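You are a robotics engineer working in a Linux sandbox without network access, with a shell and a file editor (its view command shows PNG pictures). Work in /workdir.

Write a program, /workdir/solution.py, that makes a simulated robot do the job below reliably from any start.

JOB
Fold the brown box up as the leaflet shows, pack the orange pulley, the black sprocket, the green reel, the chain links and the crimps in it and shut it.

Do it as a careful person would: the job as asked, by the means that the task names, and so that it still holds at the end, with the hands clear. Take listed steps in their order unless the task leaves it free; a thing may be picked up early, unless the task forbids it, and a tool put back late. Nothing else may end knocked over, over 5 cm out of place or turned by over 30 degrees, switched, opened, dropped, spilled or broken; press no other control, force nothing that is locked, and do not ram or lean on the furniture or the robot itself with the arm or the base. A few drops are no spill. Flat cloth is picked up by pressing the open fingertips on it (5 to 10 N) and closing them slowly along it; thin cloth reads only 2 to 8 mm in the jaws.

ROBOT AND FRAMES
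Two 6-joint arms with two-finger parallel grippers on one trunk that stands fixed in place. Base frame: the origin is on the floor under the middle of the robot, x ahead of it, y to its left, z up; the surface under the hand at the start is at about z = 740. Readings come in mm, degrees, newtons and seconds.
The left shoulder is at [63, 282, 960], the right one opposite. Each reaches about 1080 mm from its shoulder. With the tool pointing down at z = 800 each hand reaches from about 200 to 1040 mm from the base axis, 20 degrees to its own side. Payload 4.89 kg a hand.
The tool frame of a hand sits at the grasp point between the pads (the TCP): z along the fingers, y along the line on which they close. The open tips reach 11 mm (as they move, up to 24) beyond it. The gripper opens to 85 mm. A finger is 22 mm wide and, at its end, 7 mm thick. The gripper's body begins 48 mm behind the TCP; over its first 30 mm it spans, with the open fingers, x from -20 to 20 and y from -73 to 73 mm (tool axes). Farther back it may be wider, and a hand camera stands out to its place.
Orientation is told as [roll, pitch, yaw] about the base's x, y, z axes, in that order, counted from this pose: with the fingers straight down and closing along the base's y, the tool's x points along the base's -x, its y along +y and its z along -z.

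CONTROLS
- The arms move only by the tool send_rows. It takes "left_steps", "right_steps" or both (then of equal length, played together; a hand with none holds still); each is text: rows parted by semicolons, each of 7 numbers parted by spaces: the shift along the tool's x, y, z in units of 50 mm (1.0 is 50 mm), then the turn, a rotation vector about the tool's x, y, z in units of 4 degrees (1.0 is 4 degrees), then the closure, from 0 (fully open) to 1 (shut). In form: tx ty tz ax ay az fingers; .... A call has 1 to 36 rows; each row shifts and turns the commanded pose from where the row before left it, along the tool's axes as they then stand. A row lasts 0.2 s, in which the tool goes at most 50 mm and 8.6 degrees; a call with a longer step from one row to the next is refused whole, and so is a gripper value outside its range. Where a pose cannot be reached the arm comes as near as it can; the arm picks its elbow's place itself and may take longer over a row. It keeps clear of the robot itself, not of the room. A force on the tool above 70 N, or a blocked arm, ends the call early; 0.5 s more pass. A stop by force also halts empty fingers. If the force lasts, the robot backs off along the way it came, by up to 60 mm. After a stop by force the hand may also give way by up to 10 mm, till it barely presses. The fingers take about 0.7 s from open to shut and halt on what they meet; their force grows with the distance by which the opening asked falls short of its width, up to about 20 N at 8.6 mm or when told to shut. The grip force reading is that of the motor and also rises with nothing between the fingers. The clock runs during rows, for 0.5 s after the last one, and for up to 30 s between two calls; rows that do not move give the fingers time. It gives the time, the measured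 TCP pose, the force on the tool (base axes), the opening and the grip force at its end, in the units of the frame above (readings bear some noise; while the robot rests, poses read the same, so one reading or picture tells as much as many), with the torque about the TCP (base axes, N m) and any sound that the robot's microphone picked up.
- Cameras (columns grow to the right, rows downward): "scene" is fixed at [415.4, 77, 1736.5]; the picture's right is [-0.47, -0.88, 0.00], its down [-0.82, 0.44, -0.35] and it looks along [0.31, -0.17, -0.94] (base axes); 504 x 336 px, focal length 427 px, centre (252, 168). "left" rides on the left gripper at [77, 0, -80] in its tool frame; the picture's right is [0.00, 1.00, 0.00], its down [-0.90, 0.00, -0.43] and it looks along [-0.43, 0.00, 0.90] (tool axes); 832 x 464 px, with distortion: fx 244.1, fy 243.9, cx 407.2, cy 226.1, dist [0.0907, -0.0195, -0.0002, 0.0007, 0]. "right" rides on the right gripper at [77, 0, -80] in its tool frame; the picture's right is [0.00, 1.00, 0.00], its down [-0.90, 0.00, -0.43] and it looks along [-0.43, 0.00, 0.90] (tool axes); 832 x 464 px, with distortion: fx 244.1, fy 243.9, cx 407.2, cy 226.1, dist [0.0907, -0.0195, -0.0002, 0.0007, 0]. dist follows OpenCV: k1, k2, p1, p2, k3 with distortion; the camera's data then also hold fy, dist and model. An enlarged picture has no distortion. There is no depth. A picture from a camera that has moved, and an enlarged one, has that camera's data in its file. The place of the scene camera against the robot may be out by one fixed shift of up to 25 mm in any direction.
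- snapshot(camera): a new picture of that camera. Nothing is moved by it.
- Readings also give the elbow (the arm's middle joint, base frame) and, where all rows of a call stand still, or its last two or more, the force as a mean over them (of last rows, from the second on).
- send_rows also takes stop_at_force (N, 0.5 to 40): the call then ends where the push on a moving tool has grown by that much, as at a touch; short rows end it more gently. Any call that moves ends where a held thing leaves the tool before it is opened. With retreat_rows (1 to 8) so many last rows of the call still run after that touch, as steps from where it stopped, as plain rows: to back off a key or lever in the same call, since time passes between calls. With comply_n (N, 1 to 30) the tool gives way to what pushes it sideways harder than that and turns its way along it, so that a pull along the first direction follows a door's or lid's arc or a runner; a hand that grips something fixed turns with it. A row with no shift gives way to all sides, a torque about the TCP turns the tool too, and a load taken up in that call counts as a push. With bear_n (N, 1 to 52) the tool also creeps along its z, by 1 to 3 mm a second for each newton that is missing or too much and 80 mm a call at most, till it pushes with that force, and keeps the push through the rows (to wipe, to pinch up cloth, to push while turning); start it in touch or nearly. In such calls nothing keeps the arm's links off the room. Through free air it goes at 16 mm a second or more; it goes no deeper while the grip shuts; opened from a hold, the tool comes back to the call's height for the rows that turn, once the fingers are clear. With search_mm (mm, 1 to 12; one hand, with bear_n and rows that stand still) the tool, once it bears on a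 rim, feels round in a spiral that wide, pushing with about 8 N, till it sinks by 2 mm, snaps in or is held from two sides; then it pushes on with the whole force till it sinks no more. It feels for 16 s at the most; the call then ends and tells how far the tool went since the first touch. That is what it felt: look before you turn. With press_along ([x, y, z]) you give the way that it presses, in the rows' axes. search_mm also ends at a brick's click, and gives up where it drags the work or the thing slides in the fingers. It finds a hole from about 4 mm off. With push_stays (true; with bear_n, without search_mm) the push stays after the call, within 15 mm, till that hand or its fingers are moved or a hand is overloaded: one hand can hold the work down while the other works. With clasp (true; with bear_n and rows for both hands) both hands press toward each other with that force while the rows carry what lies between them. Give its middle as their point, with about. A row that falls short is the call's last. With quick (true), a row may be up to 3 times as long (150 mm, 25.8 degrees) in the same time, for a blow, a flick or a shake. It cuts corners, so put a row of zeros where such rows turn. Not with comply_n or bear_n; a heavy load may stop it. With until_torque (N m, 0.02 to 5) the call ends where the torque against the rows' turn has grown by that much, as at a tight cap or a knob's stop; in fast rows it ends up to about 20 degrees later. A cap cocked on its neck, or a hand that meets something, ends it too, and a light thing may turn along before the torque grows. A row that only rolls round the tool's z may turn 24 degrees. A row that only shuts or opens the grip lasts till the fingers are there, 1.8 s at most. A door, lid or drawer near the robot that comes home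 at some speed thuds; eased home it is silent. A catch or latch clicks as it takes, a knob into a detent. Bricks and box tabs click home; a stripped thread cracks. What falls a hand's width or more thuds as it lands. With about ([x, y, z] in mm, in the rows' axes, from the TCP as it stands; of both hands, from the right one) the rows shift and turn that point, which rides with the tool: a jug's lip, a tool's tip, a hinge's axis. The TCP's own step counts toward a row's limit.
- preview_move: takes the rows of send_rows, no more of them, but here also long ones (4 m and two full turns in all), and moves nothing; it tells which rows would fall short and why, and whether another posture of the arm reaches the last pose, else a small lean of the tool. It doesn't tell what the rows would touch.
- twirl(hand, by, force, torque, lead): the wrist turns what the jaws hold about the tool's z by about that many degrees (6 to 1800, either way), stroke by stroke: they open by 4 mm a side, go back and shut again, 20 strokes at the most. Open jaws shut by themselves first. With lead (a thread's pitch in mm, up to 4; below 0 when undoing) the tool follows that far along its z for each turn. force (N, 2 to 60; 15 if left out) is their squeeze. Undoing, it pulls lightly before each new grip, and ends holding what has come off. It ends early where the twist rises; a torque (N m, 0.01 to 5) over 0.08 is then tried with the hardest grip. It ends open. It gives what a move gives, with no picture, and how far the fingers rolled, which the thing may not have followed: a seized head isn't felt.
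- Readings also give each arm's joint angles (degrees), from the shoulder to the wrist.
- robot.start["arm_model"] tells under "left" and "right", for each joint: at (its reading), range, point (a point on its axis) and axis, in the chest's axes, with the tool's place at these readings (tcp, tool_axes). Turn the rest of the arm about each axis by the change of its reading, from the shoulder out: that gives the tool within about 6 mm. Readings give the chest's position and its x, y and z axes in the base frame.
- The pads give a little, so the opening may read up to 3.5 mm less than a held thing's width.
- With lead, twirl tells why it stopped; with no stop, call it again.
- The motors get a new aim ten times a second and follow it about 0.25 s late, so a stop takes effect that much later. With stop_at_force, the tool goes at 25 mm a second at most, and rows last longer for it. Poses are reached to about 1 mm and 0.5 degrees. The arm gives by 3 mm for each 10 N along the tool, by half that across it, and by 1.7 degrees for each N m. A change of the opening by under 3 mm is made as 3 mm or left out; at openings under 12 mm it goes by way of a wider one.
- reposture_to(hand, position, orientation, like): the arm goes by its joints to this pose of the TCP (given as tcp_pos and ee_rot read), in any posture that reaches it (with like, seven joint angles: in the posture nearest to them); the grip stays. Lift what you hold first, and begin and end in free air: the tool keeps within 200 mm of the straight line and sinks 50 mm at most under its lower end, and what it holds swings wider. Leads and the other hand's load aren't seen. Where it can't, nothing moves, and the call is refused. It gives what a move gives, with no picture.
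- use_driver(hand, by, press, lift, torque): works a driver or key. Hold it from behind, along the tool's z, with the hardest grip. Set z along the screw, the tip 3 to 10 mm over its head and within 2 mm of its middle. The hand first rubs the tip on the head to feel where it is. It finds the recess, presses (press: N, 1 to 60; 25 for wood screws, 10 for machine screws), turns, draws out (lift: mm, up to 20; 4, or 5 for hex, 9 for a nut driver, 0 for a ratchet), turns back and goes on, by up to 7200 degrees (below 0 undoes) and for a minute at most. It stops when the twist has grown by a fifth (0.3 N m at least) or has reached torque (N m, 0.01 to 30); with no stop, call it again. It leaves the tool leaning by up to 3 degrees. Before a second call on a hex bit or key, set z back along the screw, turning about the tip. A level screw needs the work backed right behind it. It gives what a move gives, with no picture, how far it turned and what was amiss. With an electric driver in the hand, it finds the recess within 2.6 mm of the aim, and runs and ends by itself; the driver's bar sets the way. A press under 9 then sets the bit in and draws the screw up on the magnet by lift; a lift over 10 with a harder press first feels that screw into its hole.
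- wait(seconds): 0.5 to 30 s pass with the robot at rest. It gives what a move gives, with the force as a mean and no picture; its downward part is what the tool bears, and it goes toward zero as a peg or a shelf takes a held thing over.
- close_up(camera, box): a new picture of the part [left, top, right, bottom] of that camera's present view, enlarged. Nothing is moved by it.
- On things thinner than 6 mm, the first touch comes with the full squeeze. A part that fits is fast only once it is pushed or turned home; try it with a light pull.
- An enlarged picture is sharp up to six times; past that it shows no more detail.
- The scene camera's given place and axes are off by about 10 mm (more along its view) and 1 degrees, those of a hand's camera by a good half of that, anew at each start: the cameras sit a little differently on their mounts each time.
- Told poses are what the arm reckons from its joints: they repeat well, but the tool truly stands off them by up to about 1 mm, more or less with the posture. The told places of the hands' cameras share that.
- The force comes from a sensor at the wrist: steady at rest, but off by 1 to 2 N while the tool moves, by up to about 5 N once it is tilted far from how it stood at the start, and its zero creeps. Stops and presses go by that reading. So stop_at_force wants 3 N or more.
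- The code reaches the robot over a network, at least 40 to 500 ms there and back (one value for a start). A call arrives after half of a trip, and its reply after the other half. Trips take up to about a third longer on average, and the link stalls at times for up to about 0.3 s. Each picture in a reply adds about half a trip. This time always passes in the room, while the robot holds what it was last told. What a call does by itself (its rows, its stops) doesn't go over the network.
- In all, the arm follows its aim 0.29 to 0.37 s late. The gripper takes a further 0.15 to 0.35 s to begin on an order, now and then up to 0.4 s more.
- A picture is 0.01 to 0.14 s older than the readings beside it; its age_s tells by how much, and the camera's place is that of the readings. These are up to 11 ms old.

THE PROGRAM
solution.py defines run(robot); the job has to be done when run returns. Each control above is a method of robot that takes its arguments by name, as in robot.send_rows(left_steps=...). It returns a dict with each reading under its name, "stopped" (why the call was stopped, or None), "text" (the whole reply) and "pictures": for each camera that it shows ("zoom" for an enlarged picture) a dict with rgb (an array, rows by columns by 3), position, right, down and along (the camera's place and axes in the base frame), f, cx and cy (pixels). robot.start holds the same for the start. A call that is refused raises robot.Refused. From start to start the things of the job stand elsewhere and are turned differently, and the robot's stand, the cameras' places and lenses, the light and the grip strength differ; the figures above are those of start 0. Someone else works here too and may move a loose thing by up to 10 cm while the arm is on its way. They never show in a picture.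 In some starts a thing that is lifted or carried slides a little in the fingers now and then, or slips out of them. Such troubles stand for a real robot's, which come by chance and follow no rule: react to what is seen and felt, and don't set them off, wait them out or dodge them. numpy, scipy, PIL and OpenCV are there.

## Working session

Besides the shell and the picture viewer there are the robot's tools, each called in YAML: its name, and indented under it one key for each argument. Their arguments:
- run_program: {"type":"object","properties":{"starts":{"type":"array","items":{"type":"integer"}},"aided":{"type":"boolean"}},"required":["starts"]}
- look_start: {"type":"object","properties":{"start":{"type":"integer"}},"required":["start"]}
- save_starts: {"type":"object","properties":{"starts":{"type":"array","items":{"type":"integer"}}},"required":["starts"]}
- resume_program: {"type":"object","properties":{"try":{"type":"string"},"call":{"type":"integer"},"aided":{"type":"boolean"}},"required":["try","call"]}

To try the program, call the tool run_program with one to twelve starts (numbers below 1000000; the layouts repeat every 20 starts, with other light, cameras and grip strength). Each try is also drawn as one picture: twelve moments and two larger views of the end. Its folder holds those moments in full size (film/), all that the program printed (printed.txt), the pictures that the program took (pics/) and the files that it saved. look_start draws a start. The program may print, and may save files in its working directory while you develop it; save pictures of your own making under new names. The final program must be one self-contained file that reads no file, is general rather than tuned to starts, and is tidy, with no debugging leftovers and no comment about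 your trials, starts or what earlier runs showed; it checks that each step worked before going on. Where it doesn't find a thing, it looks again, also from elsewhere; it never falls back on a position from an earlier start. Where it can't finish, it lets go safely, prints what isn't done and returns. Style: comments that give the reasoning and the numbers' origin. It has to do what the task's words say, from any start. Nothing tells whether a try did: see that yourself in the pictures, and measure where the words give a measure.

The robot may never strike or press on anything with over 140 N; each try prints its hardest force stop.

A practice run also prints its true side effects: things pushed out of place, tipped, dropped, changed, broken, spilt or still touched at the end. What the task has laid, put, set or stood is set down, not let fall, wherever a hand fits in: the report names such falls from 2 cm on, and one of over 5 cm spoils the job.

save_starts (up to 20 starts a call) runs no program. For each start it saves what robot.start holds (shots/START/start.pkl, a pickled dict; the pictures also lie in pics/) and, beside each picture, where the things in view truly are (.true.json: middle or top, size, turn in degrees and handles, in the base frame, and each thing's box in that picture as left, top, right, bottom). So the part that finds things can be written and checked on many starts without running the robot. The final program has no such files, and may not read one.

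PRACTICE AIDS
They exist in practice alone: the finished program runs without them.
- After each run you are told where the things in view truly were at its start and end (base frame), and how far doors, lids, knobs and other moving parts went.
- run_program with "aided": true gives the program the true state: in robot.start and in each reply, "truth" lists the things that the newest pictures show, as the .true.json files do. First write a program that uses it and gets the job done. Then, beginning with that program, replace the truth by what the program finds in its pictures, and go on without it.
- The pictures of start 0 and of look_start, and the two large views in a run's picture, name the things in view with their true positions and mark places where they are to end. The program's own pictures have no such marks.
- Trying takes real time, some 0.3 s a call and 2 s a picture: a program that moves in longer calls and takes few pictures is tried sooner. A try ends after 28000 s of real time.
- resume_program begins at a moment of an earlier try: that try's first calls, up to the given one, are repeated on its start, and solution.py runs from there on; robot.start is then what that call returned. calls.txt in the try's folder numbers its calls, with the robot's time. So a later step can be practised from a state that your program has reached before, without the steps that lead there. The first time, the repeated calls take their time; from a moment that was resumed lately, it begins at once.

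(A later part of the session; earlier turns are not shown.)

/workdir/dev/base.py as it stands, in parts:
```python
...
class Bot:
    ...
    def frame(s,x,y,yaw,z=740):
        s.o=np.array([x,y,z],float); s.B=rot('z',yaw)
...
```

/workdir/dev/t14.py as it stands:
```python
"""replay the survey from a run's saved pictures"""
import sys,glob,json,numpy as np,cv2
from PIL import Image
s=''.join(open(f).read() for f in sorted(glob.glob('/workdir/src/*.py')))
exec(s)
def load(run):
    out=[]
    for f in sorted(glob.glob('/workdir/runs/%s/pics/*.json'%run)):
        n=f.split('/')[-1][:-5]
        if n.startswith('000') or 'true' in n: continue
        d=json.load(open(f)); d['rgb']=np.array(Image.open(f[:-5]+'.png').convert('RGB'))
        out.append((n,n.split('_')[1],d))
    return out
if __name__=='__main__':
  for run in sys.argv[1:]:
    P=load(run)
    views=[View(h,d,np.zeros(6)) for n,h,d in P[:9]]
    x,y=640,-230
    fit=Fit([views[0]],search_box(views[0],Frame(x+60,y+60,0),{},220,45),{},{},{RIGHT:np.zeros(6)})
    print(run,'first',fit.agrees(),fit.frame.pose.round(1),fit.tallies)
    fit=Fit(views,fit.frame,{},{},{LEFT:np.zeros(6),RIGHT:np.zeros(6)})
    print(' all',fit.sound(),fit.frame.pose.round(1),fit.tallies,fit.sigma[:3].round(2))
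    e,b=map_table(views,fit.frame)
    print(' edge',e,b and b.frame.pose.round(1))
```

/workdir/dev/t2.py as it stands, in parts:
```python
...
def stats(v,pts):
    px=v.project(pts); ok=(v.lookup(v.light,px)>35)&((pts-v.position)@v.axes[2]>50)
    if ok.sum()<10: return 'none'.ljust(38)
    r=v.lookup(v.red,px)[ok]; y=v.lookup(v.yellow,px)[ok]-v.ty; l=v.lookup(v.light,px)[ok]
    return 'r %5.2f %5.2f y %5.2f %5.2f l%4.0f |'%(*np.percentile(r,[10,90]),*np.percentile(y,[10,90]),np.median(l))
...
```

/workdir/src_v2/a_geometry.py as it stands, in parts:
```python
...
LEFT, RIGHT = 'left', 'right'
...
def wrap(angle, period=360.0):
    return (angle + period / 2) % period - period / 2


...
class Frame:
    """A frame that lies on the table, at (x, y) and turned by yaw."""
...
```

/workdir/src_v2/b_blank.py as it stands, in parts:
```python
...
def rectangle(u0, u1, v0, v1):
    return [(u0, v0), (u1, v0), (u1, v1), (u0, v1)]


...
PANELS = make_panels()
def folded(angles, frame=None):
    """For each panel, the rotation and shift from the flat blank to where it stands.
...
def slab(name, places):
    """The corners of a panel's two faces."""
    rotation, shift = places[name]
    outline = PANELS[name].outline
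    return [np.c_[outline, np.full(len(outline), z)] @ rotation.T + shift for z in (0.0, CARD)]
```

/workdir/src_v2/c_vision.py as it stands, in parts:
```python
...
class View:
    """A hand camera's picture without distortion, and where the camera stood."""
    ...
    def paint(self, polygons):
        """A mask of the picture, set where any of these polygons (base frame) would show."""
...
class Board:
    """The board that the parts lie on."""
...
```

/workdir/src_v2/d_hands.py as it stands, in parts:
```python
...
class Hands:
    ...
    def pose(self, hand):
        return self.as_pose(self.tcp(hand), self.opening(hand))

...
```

View /workdir/pics/m.png

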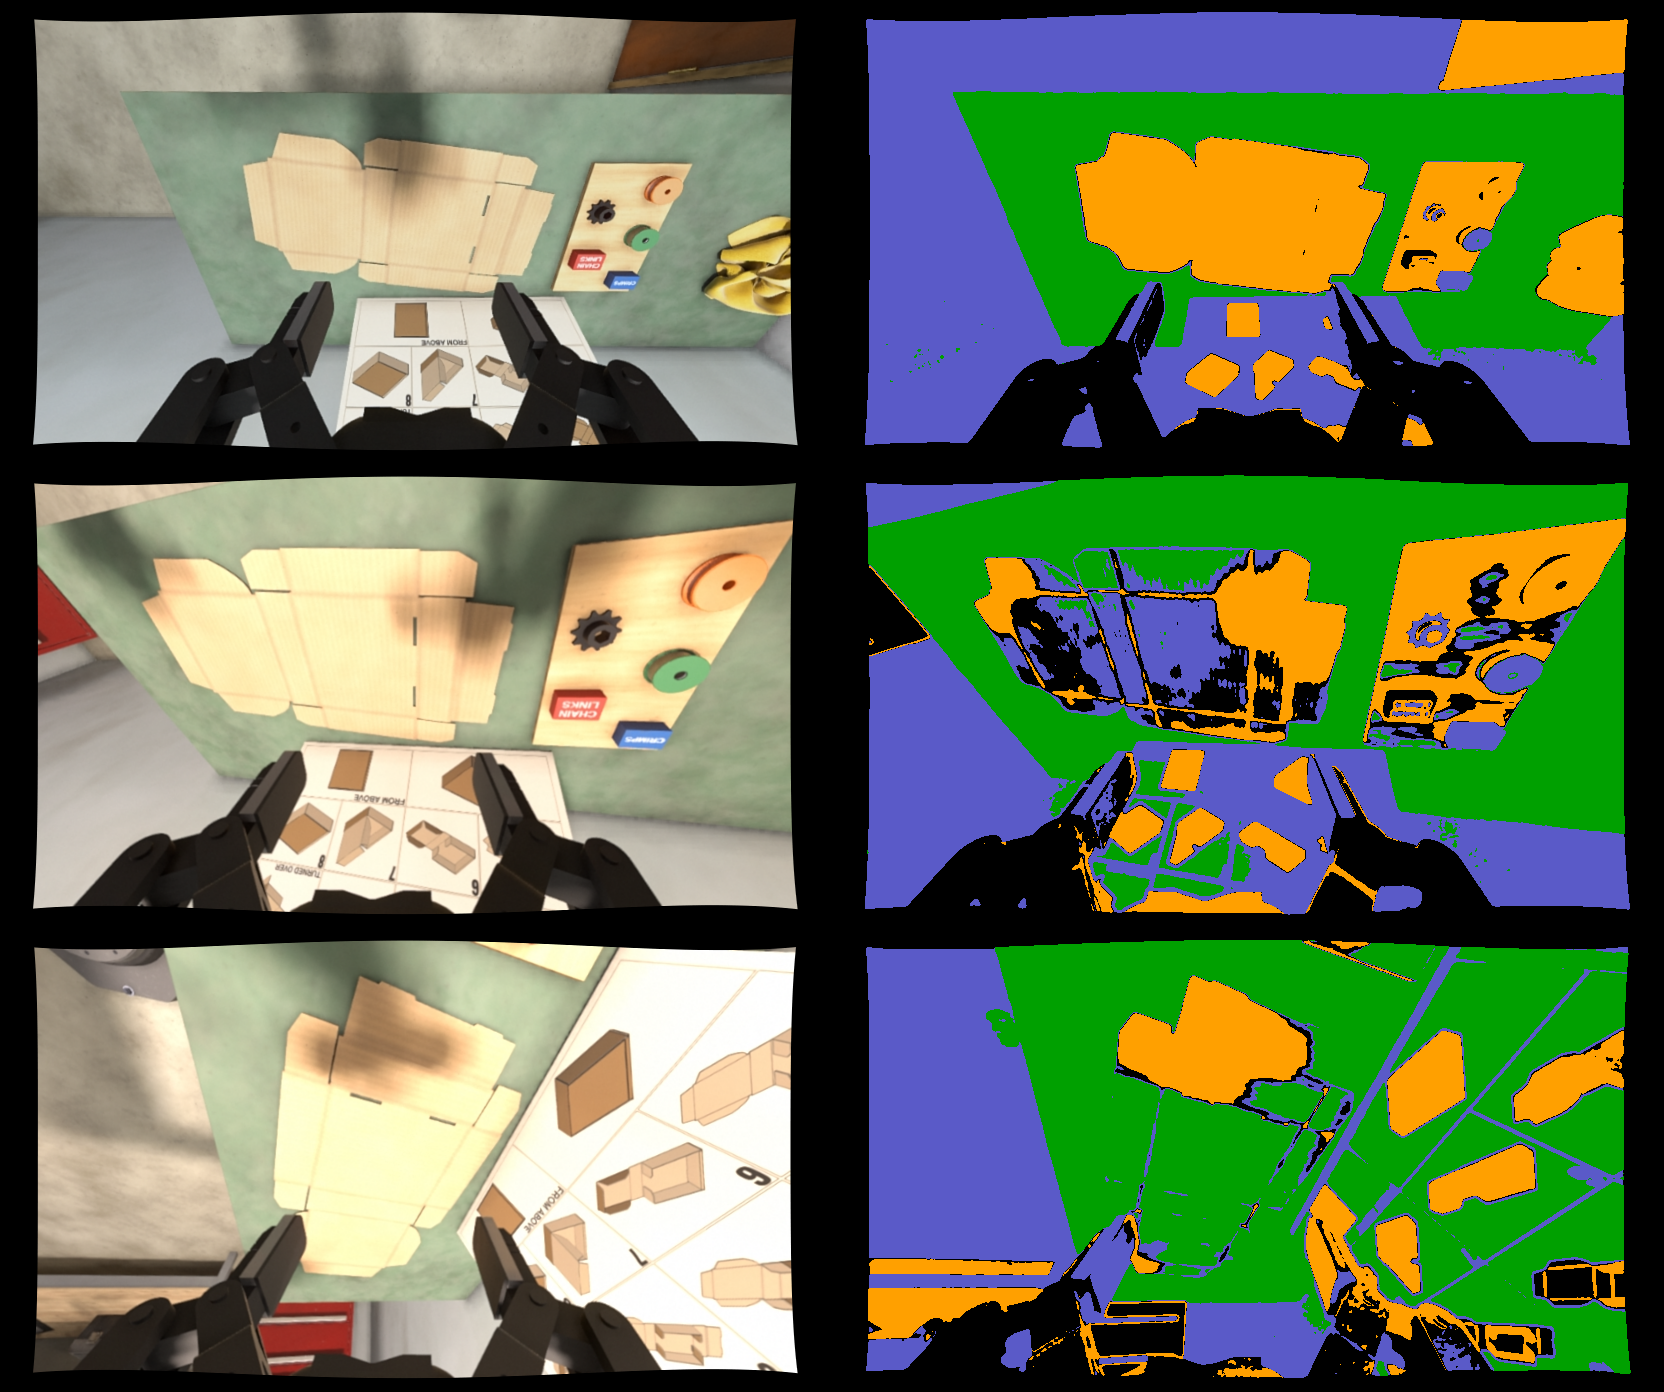

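save_starts:
  starts: [1000,1001,1002,1003,1004,1005,1006,1007,1008,1009,1010,1011,1012,1013,1014,1015,1016,1017,1018,1019]

```text
shots/1000: start.pkl, pics/000_scene.true.json, pics/000_right.true.json, pics/000_left.true.json
shots/1001: start.pkl, pics/000_scene.true.json, pics/000_right.true.json, pics/000_left.true.json
shots/1002: start.pkl, pics/000_scene.true.json, pics/000_right.true.json, pics/000_left.true.json
shots/1003: start.pkl, pics/000_scene.true.json, pics/000_right.true.json, pics/000_left.true.json
shots/1004: start.pkl, pics/000_scene.true.json, pics/000_right.true.json, pics/000_left.true.json
shots/1005: start.pkl, pics/000_scene.true.json, pics/000_right.true.json, pics/000_left.true.json
shots/1006: start.pkl, pics/000_scene.true.json, pics/000_right.true.json, pics/000_left.true.json
shots/1007: start.pkl, pics/000_scene.true.json, pics/000_right.true.json, pics/000_left.true.json
shots/1008: start.pkl, pics/000_scene.true.json, pics/000_right.true.json, pics/000_left.true.json
shots/1009: start.pkl, pics/000_scene.true.json, pics/000_right.true.json, pics/000_left.true.json
shots/1010: start.pkl, pics/000_scene.true.json, pics/000_right.true.json, pics/000_left.true.json
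shots/1011: start.pkl, pics/000_scene.true.json, pics/000_right.true.json, pics/000_left.true.json
shots/1012: start.pkl, pics/000_scene.true.json, pics/000_right.true.json, pics/000_left.true.json
shots/1013: start.pkl, pics/000_scene.true.json, pics/000_right.true.json, pics/000_left.true.json
shots/1014: start.pkl, pics/000_scene.true.json, pics/000_right.true.json, pics/000_left.true.json
shots/1015: start.pkl, pics/000_scene.true.json, pics/000_right.true.json, pics/000_left.true.json
shots/1016: start.pkl, pics/000_scene.true.json, pics/000_right.true.json, pics/000_left.true.json
shots/1017: start.pkl, pics/000_scene.true.json, pics/000_right.true.json, pics/000_left.true.json
shots/1018: start.pkl, pics/000_scene.true.json, pics/000_right.true.json, pics/000_left.true.json
shots/1019: start.pkl, pics/000_scene.true.json, pics/000_right.true.json, pics/000_left.true.json
```

```bash
cd /workdir && ls shots | tr '\n' ' '; ls shots/1000 shots/1000/pics
```

```text
0 1 10 1000 1001 1002 1003 1004 1005 1006 1007 1008 1009 1010 1011 1012 1013 1014 1015 1016 1017 1018 1019 11 12 13 14 15 16 17 18 19 2 3 4 5 6 7 8 9 shots/1000:
pics
start.pkl

shots/1000/pics:
000_left.json
000_left.png
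000_left.true.json
000_right.json
000_right.png
000_right.true.json
000_scene.json
000_scene.png
000_scene.true.json
```

save_starts:
  starts: [1020,1021,1022,1023,1024,1025,1026,1027,1028,1029,1030,1031,1032,1033,1034,1035,1036,1037,1038,1039]

```text
shots/1020: start.pkl, pics/000_scene.true.json, pics/000_right.true.json, pics/000_left.true.json
shots/1021: start.pkl, pics/000_scene.true.json, pics/000_right.true.json, pics/000_left.true.json
shots/1022: start.pkl, pics/000_scene.true.json, pics/000_right.true.json, pics/000_left.true.json
shots/1023: start.pkl, pics/000_scene.true.json, pics/000_right.true.json, pics/000_left.true.json
shots/1024: start.pkl, pics/000_scene.true.json, pics/000_right.true.json, pics/000_left.true.json
shots/1025: start.pkl, pics/000_scene.true.json, pics/000_right.true.json, pics/000_left.true.json
shots/1026: start.pkl, pics/000_scene.true.json, pics/000_right.true.json, pics/000_left.true.json
shots/1027: start.pkl, pics/000_scene.true.json, pics/000_right.true.json, pics/000_left.true.json
shots/1028: start.pkl, pics/000_scene.true.json, pics/000_right.true.json, pics/000_left.true.json
shots/1029: start.pkl, pics/000_scene.true.json, pics/000_right.true.json, pics/000_left.true.json
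shots/1030: start.pkl, pics/000_scene.true.json, pics/000_right.true.json, pics/000_left.true.json
shots/1031: start.pkl, pics/000_scene.true.json, pics/000_right.true.json, pics/000_left.true.json
shots/1032: start.pkl, pics/000_scene.true.json, pics/000_right.true.json, pics/000_left.true.json
shots/1033: start.pkl, pics/000_scene.true.json, pics/000_right.true.json, pics/000_left.true.json
shots/1034: start.pkl, pics/000_scene.true.json, pics/000_right.true.json, pics/000_left.true.json
shots/1035: start.pkl, pics/000_scene.true.json, pics/000_right.true.json, pics/000_left.true.json
shots/1036: start.pkl, pics/000_scene.true.json, pics/000_right.true.json, pics/000_left.true.json
shots/1037: start.pkl, pics/000_scene.true.json, pics/000_right.true.json, pics/000_left.true.json
shots/1038: start.pkl, pics/000_scene.true.json, pics/000_right.true.json, pics/000_left.true.json
shots/1039: start.pkl, pics/000_scene.true.json, pics/000_right.true.json, pics/000_left.true.json
```

save_starts:
  starts: [1040,1041,1042,1043,1044,1045,1046,1047,1048,1049,1050,1051,1052,1053,1054,1055,1056,1057,1058,1059]

```text
shots/1040: start.pkl, pics/000_scene.true.json, pics/000_right.true.json, pics/000_left.true.json
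shots/1041: start.pkl, pics/000_scene.true.json, pics/000_right.true.json, pics/000_left.true.json
shots/1042: start.pkl, pics/000_scene.true.json, pics/000_right.true.json, pics/000_left.true.json
shots/1043: start.pkl, pics/000_scene.true.json, pics/000_right.true.json, pics/000_left.true.json
shots/1044: start.pkl, pics/000_scene.true.json, pics/000_right.true.json, pics/000_left.true.json
shots/1045: start.pkl, pics/000_scene.true.json, pics/000_right.true.json, pics/000_left.true.json
shots/1046: start.pkl, pics/000_scene.true.json, pics/000_right.true.json, pics/000_left.true.json
shots/1047: start.pkl, pics/000_scene.true.json, pics/000_right.true.json, pics/000_left.true.json
shots/1048: start.pkl, pics/000_scene.true.json, pics/000_right.true.json, pics/000_left.true.json
shots/1049: start.pkl, pics/000_scene.true.json, pics/000_right.true.json, pics/000_left.true.json
shots/1050: start.pkl, pics/000_scene.true.json, pics/000_right.true.json, pics/000_left.true.json
shots/1051: start.pkl, pics/000_scene.true.json, pics/000_right.true.json, pics/000_left.true.json
shots/1052: start.pkl, pics/000_scene.true.json, pics/000_right.true.json, pics/000_left.true.json
shots/1053: start.pkl, pics/000_scene.true.json, pics/000_right.true.json, pics/000_left.true.json
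shots/1054: start.pkl, pics/000_scene.true.json, pics/000_right.true.json, pics/000_left.true.json
shots/1055: start.pkl, pics/000_scene.true.json, pics/000_right.true.json, pics/000_left.true.json
shots/1056: start.pkl, pics/000_scene.true.json, pics/000_right.true.json, pics/000_left.true.json
shots/1057: start.pkl, pics/000_scene.true.json, pics/000_right.true.json, pics/000_left.true.json
shots/1058: start.pkl, pics/000_scene.true.json, pics/000_right.true.json, pics/000_left.true.json
shots/1059: start.pkl, pics/000_scene.true.json, pics/000_right.true.json, pics/000_left.true.json
```

save_starts:
  starts: [1060,1061,1062,1063,1064,1065,1066,1067,1068,1069,1070,1071,1072,1073,1074,1075,1076,1077,1078,1079]

```text
shots/1060: start.pkl, pics/000_scene.true.json, pics/000_right.true.json, pics/000_left.true.json
shots/1061: start.pkl, pics/000_scene.true.json, pics/000_right.true.json, pics/000_left.true.json
shots/1062: start.pkl, pics/000_scene.true.json, pics/000_right.true.json, pics/000_left.true.json
shots/1063: start.pkl, pics/000_scene.true.json, pics/000_right.true.json, pics/000_left.true.json
shots/1064: start.pkl, pics/000_scene.true.json, pics/000_right.true.json, pics/000_left.true.json
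shots/1065: start.pkl, pics/000_scene.true.json, pics/000_right.true.json, pics/000_left.true.json
shots/1066: start.pkl, pics/000_scene.true.json, pics/000_right.true.json, pics/000_left.true.json
shots/1067: start.pkl, pics/000_scene.true.json, pics/000_right.true.json, pics/000_left.true.json
shots/1068: start.pkl, pics/000_scene.true.json, pics/000_right.true.json, pics/000_left.true.json
shots/1069: start.pkl, pics/000_scene.true.json, pics/000_right.true.json, pics/000_left.true.json
shots/1070: start.pkl, pics/000_scene.true.json, pics/000_right.true.json, pics/000_left.true.json
shots/1071: start.pkl, pics/000_scene.true.json, pics/000_right.true.json, pics/000_left.true.json
shots/1072: start.pkl, pics/000_scene.true.json, pics/000_right.true.json, pics/000_left.true.json
shots/1073: start.pkl, pics/000_scene.true.json, pics/000_right.true.json, pics/000_left.true.json
shots/1074: start.pkl, pics/000_scene.true.json, pics/000_right.true.json, pics/000_left.true.json
shots/1075: start.pkl, pics/000_scene.true.json, pics/000_right.true.json, pics/000_left.true.json
shots/1076: start.pkl, pics/000_scene.true.json, pics/000_right.true.json, pics/000_left.true.json
shots/1077: start.pkl, pics/000_scene.true.json, pics/000_right.true.json, pics/000_left.true.json
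shots/1078: start.pkl, pics/000_scene.true.json, pics/000_right.true.json, pics/000_left.true.json
shots/1079: start.pkl, pics/000_scene.true.json, pics/000_right.true.json, pics/000_left.true.json
```

save_starts:
  starts: [1080,1081,1082,1083,1084,1085,1086,1087,1088,1089,1090,1091,1092,1093,1094,1095,1096,1097,1098,206]

```text
shots/1080: start.pkl, pics/000_scene.true.json, pics/000_right.true.json, pics/000_left.true.json
shots/1081: start.pkl, pics/000_scene.true.json, pics/000_right.true.json, pics/000_left.true.json
shots/1082: start.pkl, pics/000_scene.true.json, pics/000_right.true.json, pics/000_left.true.json
shots/1083: start.pkl, pics/000_scene.true.json, pics/000_right.true.json, pics/000_left.true.json
shots/1084: start.pkl, pics/000_scene.true.json, pics/000_right.true.json, pics/000_left.true.json
shots/1085: start.pkl, pics/000_scene.true.json, pics/000_right.true.json, pics/000_left.true.json
shots/1086: start.pkl, pics/000_scene.true.json, pics/000_right.true.json, pics/000_left.true.json
shots/1087: start.pkl, pics/000_scene.true.json, pics/000_right.true.json, pics/000_left.true.json
shots/1088: start.pkl, pics/000_scene.true.json, pics/000_right.true.json, pics/000_left.true.json
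shots/1089: start.pkl, pics/000_scene.true.json, pics/000_right.true.json, pics/000_left.true.json
shots/1090: start.pkl, pics/000_scene.true.json, pics/000_right.true.json, pics/000_left.true.json
shots/1091: start.pkl, pics/000_scene.true.json, pics/000_right.true.json, pics/000_left.true.json
shots/1092: start.pkl, pics/000_scene.true.json, pics/000_right.true.json, pics/000_left.true.json
shots/1093: start.pkl, pics/000_scene.true.json, pics/000_right.true.json, pics/000_left.true.json
shots/1094: start.pkl, pics/000_scene.true.json, pics/000_right.true.json, pics/000_left.true.json
shots/1095: start.pkl, pics/000_scene.true.json, pics/000_right.true.json, pics/000_left.true.json
shots/1096: start.pkl, pics/000_scene.true.json, pics/000_right.true.json, pics/000_left.true.json
shots/1097: start.pkl, pics/000_scene.true.json, pics/000_right.true.json, pics/000_left.true.json
shots/1098: start.pkl, pics/000_scene.true.json, pics/000_right.true.json, pics/000_left.true.json
shots/206: start.pkl, pics/000_scene.true.json, pics/000_right.true.json, pics/000_left.true.json
```

```bash
cd /workdir && cat > dev/t16.py <<'E'
import sys,pickle,os; sys.path.insert(0,'/workdir/dev')
from t14 import *
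def truth(st):
    T={}
    for c in ('scene','left','right'):
        d=json.load(open('/workdir/shots/%s/pics/000_%s.true.json'%(st,c)))
        for t in (d if isinstance(d,list) else d.get('things',d)):
            T[t['name']]=t
    return T
def start(st):
    S=pickle.load(open('/workdir/shots/%s/start.pkl'%st,'rb')); T=truth(st)
    b=T['brown box']; fr=Frame(*b['middle'][:2],wrap([v for k,v in b.items() if 'turn' in k][0]+180))
    r=T['green reel']['middle']; board=Board(Frame(r[0],r[1]-40,0))
    return S,T,fr,board
if __name__=='__main__':
  rows=[]
  for st in sorted(os.listdir('/workdir/shots'),key=int):
    S,T,fr,board=start(st)
    for h in (LEFT,RIGHT):
        v=View(h,S['pictures'][h],np.zeros(6))
        bx=board.frame.pose[0]
        card=v.paint([slab(n,folded({},fr))[1] for n in PANELS]); bd=v.paint([board.corners])
        tab=v.paint([np.array([(x,y,740) for x,y in rectangle(bx-200,bx+120,-550,board.frame.pose[1]+180)])])
        k=np.ones((21,21),np.uint8)
        tab=(tab>0)&(cv2.dilate(card|bd,k)==0)&(v.light>60); card=(cv2.erode(card,k)>0)&(v.light>60)
        s=v.smooth
        def ch(m):
            if m.sum()<200: return [np.nan]*3
            return [np.median(np.log(s[m][:,0]/s[m][:,1])),np.median(np.log(s[m][:,0]/s[m][:,2])),np.percentile(s[m][:,1],80)]
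        rows.append([int(st),h==RIGHT,*ch(tab),*ch(card),(v.rgb[card][:,0]>250).mean() if card.any() else 0,(v.rgb[card][:,1]>250).mean() if card.any() else 0])
  R=np.array(rows); np.save('/workdir/dev/stats.npy',R)
  np.set_printoptions(precision=2,suppress=True,linewidth=200)
  print('start right  tab: red warm G80 | card: red warm G80 clipR clipG')
  print(np.nanpercentile(R,[0,2,10,50,90,98,100],axis=0))
  for k in (2,3,4):
    o=np.argsort(np.nan_to_num(R[:,k],nan=np.nanmedian(R[:,k]))); print(k); print(R[o[:5]]); print(R[o[-7:]])
  print(R[R[:,0]==206])
E
head -c 600 shots/1000/pics/000_right.true.json; echo; python3 dev/t16.py
```

```text
{"time_s": 0.0, "things": [{"name": "brown box", "centre": [753.0, -186.0, 741.0], "size": [178.0, 163.0, 3.0], "yaw": 174.0, "tilt": 0, "foot_top_z": [740.0, 743.0], "box": [351, 228, 442, 310]}, {"name": "orange pulley", "centre": [665.0, 170.0, 758.0], "size": [44.0, 43.0, 16.0], "yaw": -90.0, "tilt": 0, "foot_top_z": [750.0, 766.0], "box": [584, 224, 618, 251]}, {"name": "brown box inside", "top": [752.0, -187.0, 743.0], "size": [151.0, 126.0], "yaw": 174.0}, {"name": "black sprocket", "centre": [705.0, 90.0, 758.0], "size": [39.0, 45.0, 17.0], "yaw": -90.0, "tilt": 0, "foot_top_z": [750.0Traceback (most recent call last):
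  File "/workdir/dev/t16.py", line 18, in <module>
    S,T,fr,board=start(st)
                 ~~~~~^^^^
  File "/workdir/dev/t16.py", line 12, in start
    b=T['brown box']; fr=Frame(*b['middle'][:2],wrap([v for k,v in b.items() if 'turn' in k][0]+180))
                                ~^^^^^^^^^^
KeyError: 'middle'
```

```bash
cd /workdir && sed -i "s/b\['middle'\]\[:2\],wrap(\[v for k,v in b.items() if 'turn' in k\]\[0\]+180)/b['centre'][:2],wrap(b['yaw']+180)/; s/T\['green reel'\]\['middle'\]/T['green reel']['centre']/" dev/t16.py && python3 dev/t16.py
```

```text
start right  tab: red warm G80 | card: red warm G80 clipR clipG
[[   0.      0.     -0.26   -0.17   96.18    0.      0.22  124.25    0.      0.  ]
 [   2.      0.     -0.21   -0.1   116.13    0.06    0.3   151.6     0.      0.  ]
 [  11.9     0.     -0.18   -0.04  128.89    0.11    0.34  167.73    0.      0.  ]
 [1038.5     0.5    -0.13    0.05  147.74    0.16    0.44  192.09    0.      0.  ]
 [1086.1     1.     -0.09    0.14  173.4     0.21    0.54  223.85    0.58    0.  ]
 [1096.      1.     -0.04    0.2   187.14    0.25    0.6   241.26    0.91    0.  ]
 [1098.      1.      0.03    0.34  203.78    0.34    0.75  258.51    0.98    0.75]]
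2
[[1050.      1.     -0.26   -0.14  175.37    0.05    0.26  228.91    0.      0.  ]
 [1033.      0.     -0.23   -0.17  172.35    0.05    0.22  214.92    0.      0.  ]
 [1051.      1.     -0.22   -0.1   158.4     0.09    0.29  207.83    0.      0.  ]
 [   5.      0.     -0.21   -0.11  116.16    0.1     0.33  152.7     0.      0.  ]
 [1075.      0.     -0.21   -0.11  138.63    0.11    0.3   177.31    0.      0.  ]]
[[1032.      1.     -0.04    0.18  152.48    0.22    0.54  196.66    0.      0.  ]
 [1066.      1.     -0.04    0.2   128.49    0.28    0.6   170.71    0.      0.  ]
 [1041.      0.     -0.03    0.2   141.74    0.26    0.59  180.77    0.      0.  ]
 [1079.      1.     -0.03    0.2   158.84    0.22    0.54  209.68    0.95    0.  ]
 [1001.      0.     -0.03    0.21  142.3     0.27    0.61  184.48    0.      0.  ]
 [1036.      1.     -0.03    0.27  128.75    0.29    0.68  168.3     0.      0.  ]
 [1029.      1.      0.03    0.34  129.79    0.34    0.75  166.42    0.      0.  ]]
3
[[1033.      0.     -0.23   -0.17  172.35    0.05    0.22  214.92    0.      0.  ]
 [1050.      1.     -0.26   -0.14  175.37    0.05    0.26  228.91    0.      0.  ]
 [1075.      0.     -0.21   -0.11  138.63    0.11    0.3   177.31    0.      0.  ]
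 [   5.      0.     -0.21   -0.11  116.16    0.1     0.33  152.7     0.      0.  ]
 [1051.      1.     -0.22   -0.1   158.4     0.09    0.29  207.83    0.      0.  ]]
[[1079.      1.     -0.03    0.2   158.84    0.22    0.54  209.68    0.95    0.  ]
 [1041.      0.     -0.03    0.2   141.74    0.26    0.59  180.77    0.      0.  ]
 [1071.      0.     -0.05    0.2   151.4     0.25    0.6   194.91    0.05    0.  ]
 [1001.      0.     -0.03    0.21  142.3     0.27    0.61  184.48    0.      0.  ]
 [1014.      0.     -0.07    0.22  121.15    0.23    0.63  157.99    0.      0.  ]
 [1036.      1.     -0.03    0.27  128.75    0.29    0.68  168.3     0.      0.  ]
 [1029.      1.      0.03    0.34  129.79    0.34    0.75  166.42    0.      0.  ]]
4
[[   5.      1.     -0.16    0.03   96.18    0.17    0.48  124.25    0.      0.  ]
 [1005.      1.     -0.16   -0.    109.73    0.16    0.43  146.74    0.      0.  ]
 [1095.      1.     -0.13    0.03  114.62    0.18    0.46  151.01    0.      0.  ]
 [1039.      0.     -0.16    0.04  114.88    0.15    0.46  148.72    0.      0.  ]
 [1071.      1.     -0.11    0.12  116.01    0.21    0.54  151.76    0.      0.  ]]
[[ 206.      0.     -0.05    0.15  185.      0.12    0.4   231.74    0.88    0.  ]
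 [1062.      0.     -0.13    0.03  186.77    0.09    0.34  241.14    0.88    0.  ]
 [  17.      0.     -0.09    0.13  188.43    0.12    0.43  235.59    0.95    0.  ]
 [   0.      1.     -0.1     0.07  194.4     0.06    0.31  253.02    0.7     0.16]
 [   3.      0.     -0.17   -0.04  198.27    0.05    0.28  252.15    0.67    0.14]
 [1060.      0.     -0.12    0.08  202.79    0.04    0.33  251.08    0.98    0.05]
 [1060.      1.     -0.13    0.09  203.78    0.      0.29  258.51    0.93    0.75]]
[[206.     0.    -0.05   0.15 185.     0.12   0.4  231.74   0.88   0.  ]
 [206.     1.    -0.13   0.02 157.23   0.1    0.32 204.07   0.     0.  ]]
```

```bash
cd /workdir && python3 - <<'E'
from PIL import Image
import numpy as np
L=[(1060,'left'),(1060,'right'),(1029,'right'),(1033,'left'),(5,'right'),(1079,'right')]
im=[np.array(Image.open('shots/%d/pics/000_%s.png'%l).convert('RGB')) for l in L]
Image.fromarray(np.vstack([np.hstack(im[i:i+2]) for i in (0,2,4)])).save('pics/m.png')
E
cat dev/t11.py; cat dev/dbg.py; ls runs/*/log.pkl | wc -l; du -sh runs; nproc; free -g
```

```text
"t11.py runs... : all parts in all logged left views"
exec(open('/workdir/dev/vt.py').read())
import re
from concurrent.futures import ProcessPoolExecutor
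def one(d):
    L=pickle.load(open(d+'/log.pkl','rb')); out=[]; W={}; w=85; hov={}; first=None; tot=[]
    for x in open(d+'/trace.txt'):
        m=re.match(r'(\d+) .*\| l tip.*? w ([\d.]+)',x)
        if m: W[int(m[1])]=float(m[2]); hov[int(m[1])]=('approach' in x)*'H'+('seek' in x)*'S'+('check_box' in x)*'C'
    for l in L:
        T={t['name']:t for t in l['truth']}
        if l['hand']!='left' or not hov.get(l['n']-1): continue
        v=View('left',l['pic'],l['mounts']['left']); fr=Frame(*l['frame']); o=[]; w=W[l['n']-1]; k0=hov[l['n']-1]
        r,dn,al=v.told_axes; ax=np.array([-.43*al-.9*dn,r,.9*al-.43*dn]).T; tcp=v.told_position-ax@(77,0,-80)
        field=open_field(v,np.array([tcp+ax@(11,s*w/2,tip_reach(w)) for s in(-1,1)]))
        if 'goods board' in T: B=T['goods board']['centre'][:2]
        else: B=next(t for q in L for t in q['truth'] if t['name']=='goods board')['centre'][:2]
        def g(p):
            ins=(abs(fr.from_base(p)[:2])<(SIDE_U,WALL_V)).all()
            if ins!=(k0=='C') or p[0]<fr.pose[0]-100: return None
            return 743. if ins else 750. if (abs(p[:2]-B)<(125,75)).all() else 740.
        near=min((np.linalg.norm(np.subtract(T[n]['centre'][:2],tcp[:2])),n) for n in PARTS if n in T)[1] if k0=='H' else None
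        for n,part in PARTS.items():
            t=T.get(n); s=find_part(v,field,part,g,part.handicaps())
            if s:
                k=part.shapes.index(s.shape); e=np.linalg.norm(s.foot[:2]-t['centre'][:2]) if t else -1
                if n==near: tot.append(e)
                if e>(2.5 if n==near else 12) or e<0: o.append('%s%s:%s e%.0f t%.0f'%('*'*(n==near),n.split()[-1][:4],k,e,t['tilt'] if t else -1))
            elif t and (n==near or k0!='H' and g(np.array(t['centre'])) and v.lookup(field,v.project(np.array(t['centre'],float))+[[0,-45],[0,35],[40,0],[-40,0]]).all()): o.append('%s MISSED'%n.split()[-1][:4])
        if o: out.append('%d%s %s'%(l['n'],k0,', '.join(o)))
    return d[-7:]+' hover max %.1f | '%max(tot+[0])+' | '.join(out)
ds=[d for a in sys.argv[1:] for d in sorted(glob.glob('runs/%s*'%a))]
with ProcessPoolExecutor(2) as ex:
    for r in ex.map(one,ds): print(r)


# ======================= DEBUG (dev only)
import pickle as _pk, time as _time, traceback as _tb
np.set_printoptions(precision=1,suppress=True,linewidth=250)
TN={'front wall':'front wall','wall top':'ridge','inner wall':'inner wall','back wall':'back wall','lid':'lid','lid flap':'flap'}
for _a,_b in (('left','far'),('right','near')):
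    for _c,_d in (('side','side'),('front ear','front ear'),('back ear','back ear'),('lid wing','wing')): TN[_a+' '+_c]=_b+' '+_d
def _ab(n): return ''.join(w[0] for w in n.split()) if ' ' in n else n
def true_pose(truths):
    T={t['name']:t for t in truths}; ang={TN[k[10:]]:t['now'] for k,t in T.items() if 'now' in t and k[10:] in TN}
    M={'':(0,0),' left side':(89,0),' right side':(-89,0),' back wall':(0,-81.5),' front wall':(0,81.5)}
    if abs(ang.get('back wall',9))<1: M[' lid']=(0,-130.3)
    if abs(ang.get('back wall',9))<1 and abs(ang.get('lid',9))<1: M.update({' lid flap':(0,-283)})
    A=[];B=[]
    for k,m in M.items():
        t=T.get('brown box'+k)
        if t: A.append(m); B.append(t.get('pivot',t['centre'])[:2])
    if len(A)<2: return None,ang
    A=np.array(A,float);B=np.array(B); a=A-A.mean(0); c=B-B.mean(0)
    yaw=np.degrees(np.arctan2((a[:,0]*c[:,1]-a[:,1]*c[:,0]).sum(),(a*c).sum()))
    o=B.mean(0)-turn(UP,yaw)[:2,:2]@A.mean(0); return np.r_[o,yaw],ang
class Proxy:
    def __init__(s,r): s.r=r; s.start=r.start; s.Refused=r.Refused; s.n=CALL0; s.t=0; s.truth=r.start.get('truth',[]); s.log=[]; s.trace=open('trace.txt','w'); s.job=None; s.tp0=0; s.seen={}; s.seen2={}
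    def __getattr__(s,k):
        f=getattr(s.r,k)
        def g(**kw):
            if k=='preview_move': s.n+=1; return f(**kw)
            r=f(**kw); s.n+=1; s.t=r.get('time',s.t)
            where=' '.join('%s:%d'%(f.name,f.lineno) for f in _tb.extract_stack() if 'solution' in f.filename and f.name not in('g','run','call','_run','w','move','go','shift','wait'))
            if k in('snapshot','close_up'): s.truth=r.get('truth',[]); s.pic=r['pictures']
            else:
                h=None if 'left_steps' in kw and 'right_steps' in kw else 'left' if 'left_steps' in kw else 'right' if 'right_steps' in kw else None
                H=s.job.hands; old=H.reading; H.reading=r
                txt=' '.join('%s tip %s aim %s F %s w %.1f g %.0f'%(x[0],H.pose(x).tip,H.aimed(x).tip,H.force(x),H.opening(x),r[x+'_grasp_force']) for x in([h] if h else (LEFT,RIGHT))); H.reading=old
                ex=[l[:90] for l in r['text'].split('\n') if l and not l.startswith(('time','left_','right_','chest','left joints','right joints','stops so','truth'))]
                tp,ta=true_pose(r.get('truth',[]))
                if tp is not None and (abs(tp-getattr(s,'tp0',0))>(1.5,1.5,.7)).any(): s.tp0=tp; txt+=' BOX%s'%tp
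                ch={n:a for n,a in ta.items() if abs(s.seen2.get(n,0)-a)>=1.5}; s.seen2.update(ch)
                s.trace.write('%d t%.0f %s | %s %s %s\n'%(s.n,s.t,' '.join(where.split()[-2:]),txt,' '.join('%s=%.0f'%(_ab(n),a) for n,a in ch.items()),[e[:60] for e in ex] or '')); s.trace.flush()
                for l in ex:
                    if 'as much as was asked' not in l and 'changed by as' not in l: print('   >',s.n,where.split()[-2:],l)
            return r
        return g
def _state(job):
    d=dict(vars(job)); d.pop('robot'); h=d.pop('hands'); d['_h']={k:v for k,v in vars(h).items() if k not in('robot','reading')}
    def enc(v):
        if isinstance(v,Frame): return 'Frame(*%r)'%[float(x) for x in v.pose]
        if isinstance(v,Board): return 'Board(%s)'%enc(v.frame)
        if isinstance(v,np.ndarray): return 'np.array(%r)'%v.tolist()
        if isinstance(v,dict): return '{'+','.join('%r:%s'%(k,enc(x)) for k,x in v.items())+'}'
        if isinstance(v,tuple): return '('+''.join(enc(x)+',' for x in v)+')'
        if isinstance(v,list): return '['+''.join(enc(x)+',' for x in v)+']'
        if isinstance(v,np.generic): return repr(v.item())
        if hasattr(v,'__dict__'): return '_mk(%s,%s)'%(type(v).__name__,enc(vars(v)))
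        return repr(v)
    return enc(d)
def _mk(c,d): o=c.__new__(c); o.__dict__.update(d); return o
def report(job,tag):
    P=job.robot; tp,ta=true_pose(P.truth)
    ch={n:a for n,a in ta.items() if abs(P.seen.get(n,0)-a)>=1.5 or abs(job.angles.get(n,0)-a)>6}; P.seen.update(ch)
    print('  %d %s'%(P.n,tag),job.hands.frame.pose,'' if tp is None else 'err %s'%(job.hands.frame.pose-tp),' '.join('%s %.0f/%.0f'%(_ab(n),job.angles.get(n,0),a) for n,a in ch.items()) if ta else ' '.join('%s %.0f'%(_ab(n),job.angles[n]) for n in job.doubts))
_locate=Job.locate
def locate(self,hand,*a,**k):
    P=self.robot; pre=dict(frame=self.hands.frame.pose.copy(),angles=dict(self.angles),doubts=dict(self.doubts),mounts=dict(self.mounts))
    fit=_locate(self,hand,*a,**k)
    report(self,'%s %s%s'%(hand[0],fit.tallies[0],'' if fit.sound() else ' UNSOUND %s'%fit.sigma[:3]))
    P.log.append(dict(n=P.n,hand=hand,pic=P.pic[hand],truth=P.truth,**pre)); return fit
Job.locate=locate
_see=Job.see_parts
def see_parts(self,view,inside=False):
    P=self.robot; seen=_see(self,view,inside); T={t['name']:t for t in P.truth}; out=[]
    for n in PARTS:
        if n in seen:
            s=self.sightings[n]; t=T.get(n); f=self.hands.frame.from_base(s.foot)
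            out.append('%s%s(%.0f,%.0f,%.0f)%s'%(n.split()[-1][:4],(' LUMP' if s.shape is LUMP else ('',' TIPPED',' FLIPPED')[PARTS[n].shapes.index(s.shape)]) if s.shape in PARTS[n].shapes else '?',*f,'' if not t else ' e%.1f'%np.linalg.norm(s.foot[:2]-t['centre'][:2])+(' y%.0f'%wrap(s.yaw-t['yaw'],180) if s.shape.ways is not ANY_WAY else '')))
    print('    %d'%P.n,'in' if inside else 'out',*out)
    if not P.log or P.log[-1]['n']!=P.n: P.log.append(dict(n=P.n,hand=LEFT,pic=P.pic[LEFT],truth=P.truth,mounts=dict(self.mounts),frame=self.hands.frame.pose.copy(),angles=dict(self.angles),doubts={}))
    return seen
Job.see_parts=see_parts
_steps=Job.steps
def steps(self):
    P=self.robot; P.job=self; out=[]; todo=_steps(self); names=[s.__name__ for s in todo]
    if STATE:
        d=eval(STATE,globals(),{'inf':np.inf}); d.pop('handicaps',0); vars(self.hands).update(d.pop('_h')); vars(self).update(d)
    todo=todo[names.index(FIRST or names[0]):names.index(LAST or names[-1])+1]
    for s in todo:
        def w(s=s):
            open('state_%s.txt'%s.__name__,'w').write('%d\n%s'%(P.n,_state(self)))
            print('== %s call %d t %.0f'%(s.__name__,P.n,P.t)); s()
        w.__name__=s.__name__; out.append(w)
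    nxt=names.index(todo[-1].__name__)+1
    if nxt<len(names):
        def end(): open('state_%s.txt'%names[nxt],'w').write('%d\n%s'%(P.n,_state(self))); print('== next %s call %d'%(names[nxt],P.n))
        out.append(end)
    return out
Job.steps=steps
_run=run
def run(robot):
    global CALL0,STATE,FIRST,LAST
    CALL0,STATE,FIRST,LAST=RESUME[min(RESUME,key=lambda t:abs(t-robot.start.get('time',0)))]
    P=Proxy(robot); t0=_time.process_time()
    try: _run(P)
    except Exception: print(_tb.format_exc()[-1500:])
    if P.truth:
        P.snapshot(camera='scene'); report(P.job,'end')
    print('calls',P.n,'t',P.t,'cpu %.0f'%(_time.process_time()-t0)); _pk.dump(P.log,open('log.pkl','wb')); print(' '*1500)
79
4.7G	runs
2
               total        used        free      shared  buff/cache   available
Mem:               3           0           2           0           0           3
Swap:              0           0           0
```

View /workdir/pics/m.png

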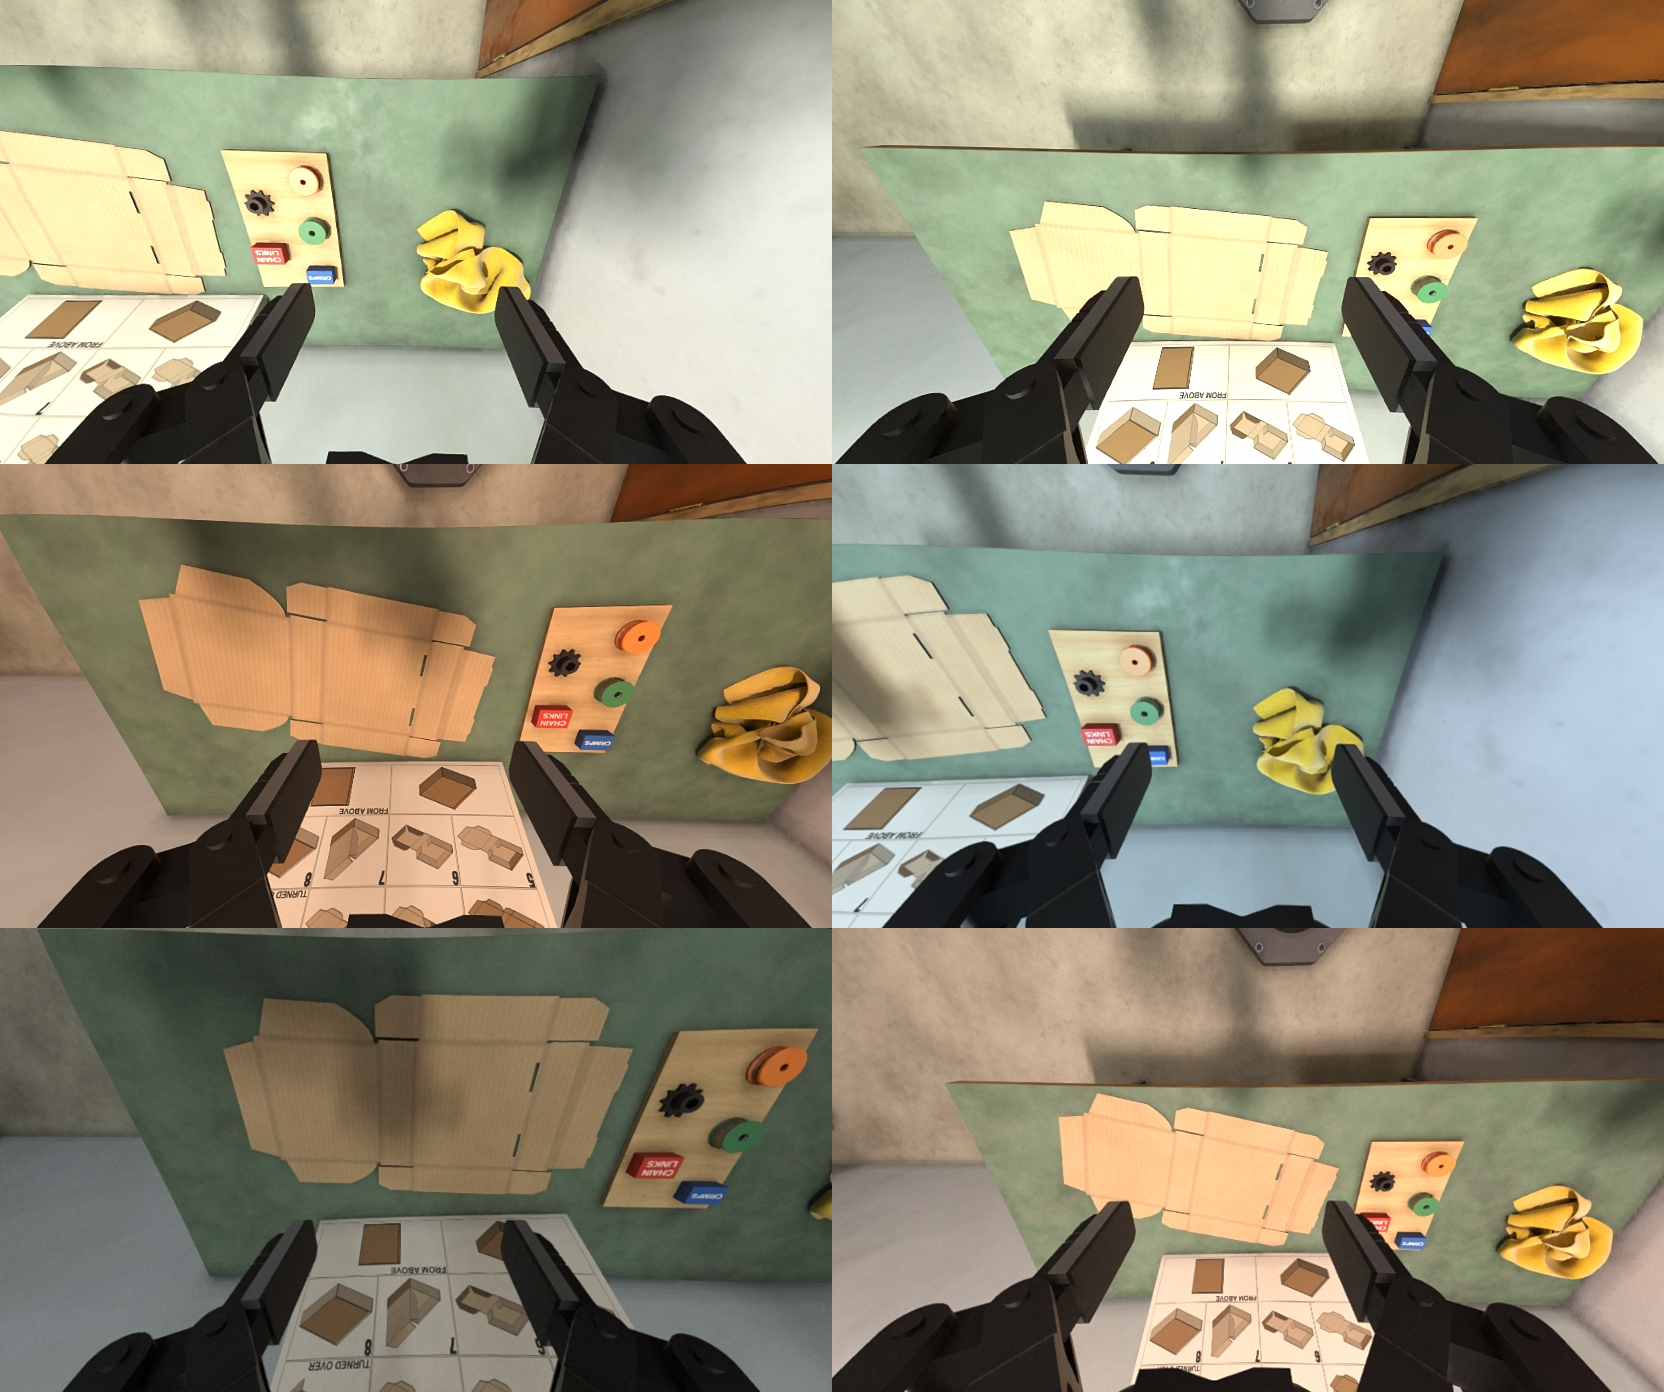

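```bash
cd /workdir && cat dev/vt.py; cat > dev/t17.py <<'E'
import sys,pickle,os; sys.path.insert(0,'/workdir/dev')
from t14 import *
np.set_printoptions(precision=3,suppress=True,linewidth=200)
def tint(rgb):
    s=cv2.GaussianBlur(rgb.astype(np.float32),(0,0),2)[::4,::4]+4
    red,warm=(np.log(s[...,0]/s[...,k]) for k in (1,2)); l=s.max(2)
    g=(abs(warm-2*red-.33)<.13)&(l>50)&(l<245)&(abs(warm)<.45)
    return np.median(red[g]),np.median(warm[g]),g.mean()
for run in sorted(glob.glob('runs/073*'))[::2]:
    P=load(run[5:])
    for h in (LEFT,RIGHT):
        t0=tint(np.array(Image.open(run+'/pics/000_%s.png'%h).convert('RGB')))
        A=np.array([tint(d['rgb']) for n,hh,d in P if hh==h])
        print(run[-3:],h,np.array(t0),'dev red',np.percentile(A[:,0]-t0[0],[0,10,50,90,100]),'warm',np.percentile(A[:,1]-t0[1],[0,10,50,90,100]),'min share %.2f'%A[:,2].min())
R=np.load('dev/stats.npy'); E=[]
for r in R:
    t=tint(np.array(Image.open('shots/%d/pics/000_%s.png'%(r[0],(LEFT,RIGHT)[int(r[1])])).convert('RGB'))); E.append([t[0]-r[2],t[1]-r[3],t[2]])
print(np.nanpercentile(E,[0,5,50,95,100],axis=0)); print(np.nanpercentile(R[:,3]-2*R[:,2],[0,5,50,95,100]))
E
python3 dev/t17.py
```

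```text
import pickle,sys,time,glob
for f in sorted(glob.glob('/workdir/src/[a-c]*.py')): exec(open(f).read())
np.set_printoptions(precision=2,suppress=True,linewidth=200)
TN={'front wall':'front wall','wall top':'ridge','inner wall':'inner wall','back wall':'back wall','lid':'lid','lid flap':'flap'}
for a,b in (('left','far'),('right','near')):
    for c,d in (('side','side'),('front ear','front ear'),('back ear','back ear'),('lid wing','wing')): TN[a+' '+c]=b+' '+d
def true_pose(truths):
    T={t['name']:t for t in truths}; ang={TN[k[10:]]:t['now'] for k,t in T.items() if 'now' in t}
    M={'':(0,0),' left side':(89,0),' right side':(-89,0),' back wall':(0,-81.5),' front wall':(0,81.5)}
    if abs(ang.get('back wall',9))<1: M[' lid']=(0,-130.3)
    if abs(ang.get('back wall',9))<1 and abs(ang.get('lid',9))<1: M.update({' lid flap':(0,-283)})
    A=[];B=[]
    for k,m in M.items():
        t=T.get('brown box'+k)
        if t: A.append(m); B.append(t.get('pivot',t['centre'])[:2])
    if len(A)<2: return None,ang
    A=np.array(A,float);B=np.array(B); a=A-A.mean(0); c=B-B.mean(0)
    yaw=np.degrees(np.arctan2((a[:,0]*c[:,1]-a[:,1]*c[:,0]).sum(),(a*c).sum()))
    o=B.mean(0)-turn(UP,yaw)[:2,:2]@A.mean(0); return np.r_[o,yaw],ang
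def draw(fit,k,scale=1):
    o=fit.outlines[k]; v=o.view; pl=folded(fit.angles,fit.frame)
    im=cv2.resize(np.clip(v.rgb,0,255).astype(np.uint8),None,fx=scale,fy=scale,interpolation=cv2.INTER_CUBIC)
    S=lambda p:np.round(((p+0.5)*scale-0.5)*16).astype(np.int32)
    for n in PANELS: cv2.polylines(im,[S(np.clip(v.project(np.mean(slab(n,pl),0)),-1e4,1e4))],True,(0,0,255),1,cv2.LINE_AA,4)
    e=np.zeros(len(o.found)); e[o.found]=o.errors(pl)
    for p,f,x in zip(v.project(o.placed(pl)),o.found,e): cv2.circle(im,tuple(map(int,S(p))),24,(255,0,255) if not f else (255,255,0) if abs(x)<1.5 else (255,0,0),-1,cv2.LINE_AA,4)
    return im[...,::-1]
200 left [-0.141  0.061  0.195] dev red [-0.006 -0.002  0.     0.003  0.008] warm [-0.005 -0.003  0.     0.001  0.003] min share 0.10
200 right [-0.12   0.082  0.379] dev red [-0.008 -0.007 -0.002  0.001  0.005] warm [-0.003 -0.003  0.     0.002  0.003] min share 0.11
202 left [-0.157 -0.027  0.154] dev red [-0.014 -0.013 -0.009 -0.005 -0.004] warm [-0.005 -0.001  0.001  0.002  0.005] min share 0.11
202 right [-0.079  0.091  0.131] dev red [-0.01  -0.009 -0.007 -0.005 -0.003] warm [-0.001 -0.     0.001  0.003  0.004] min share 0.11
204 left [-0.154  0.045  0.186] dev red [-0.006 -0.006 -0.002  0.002  0.004] warm [-0.005 -0.004  0.     0.001  0.004] min share 0.11
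204 right [-0.199 -0.043  0.349] dev red [-0.005 -0.004 -0.002  0.     0.008] warm [-0.005 -0.003  0.     0.002  0.005] min share 0.12
206 left [-0.055  0.148  0.135] dev red [-0.006 -0.005 -0.003  0.002  0.002] warm [-0.002 -0.002  0.001  0.002  0.002] min share 0.16
206 right [-0.129  0.02   0.303] dev red [-0.002 -0.002 -0.     0.006  0.006] warm [-0.005 -0.005 -0.     0.001  0.002] min share 0.11
208 left [-0.128  0.046  0.243] dev red [-0.005 -0.005 -0.003  0.001  0.003] warm [-0.002 -0.001  0.002  0.005  0.007] min share 0.09
208 right [-0.046  0.164  0.252] dev red [-0.002 -0.002 -0.001  0.001  0.005] warm [-0.006 -0.005 -0.002  0.     0.002] min share 0.11
[[-0.009 -0.003  0.135]
 [-0.006 -0.002  0.171]
 [-0.001  0.     0.239]
 [ 0.005  0.002  0.339]
 [ 0.011  0.007  0.419]]
[0.239 0.264 0.32  0.359 0.395]
```

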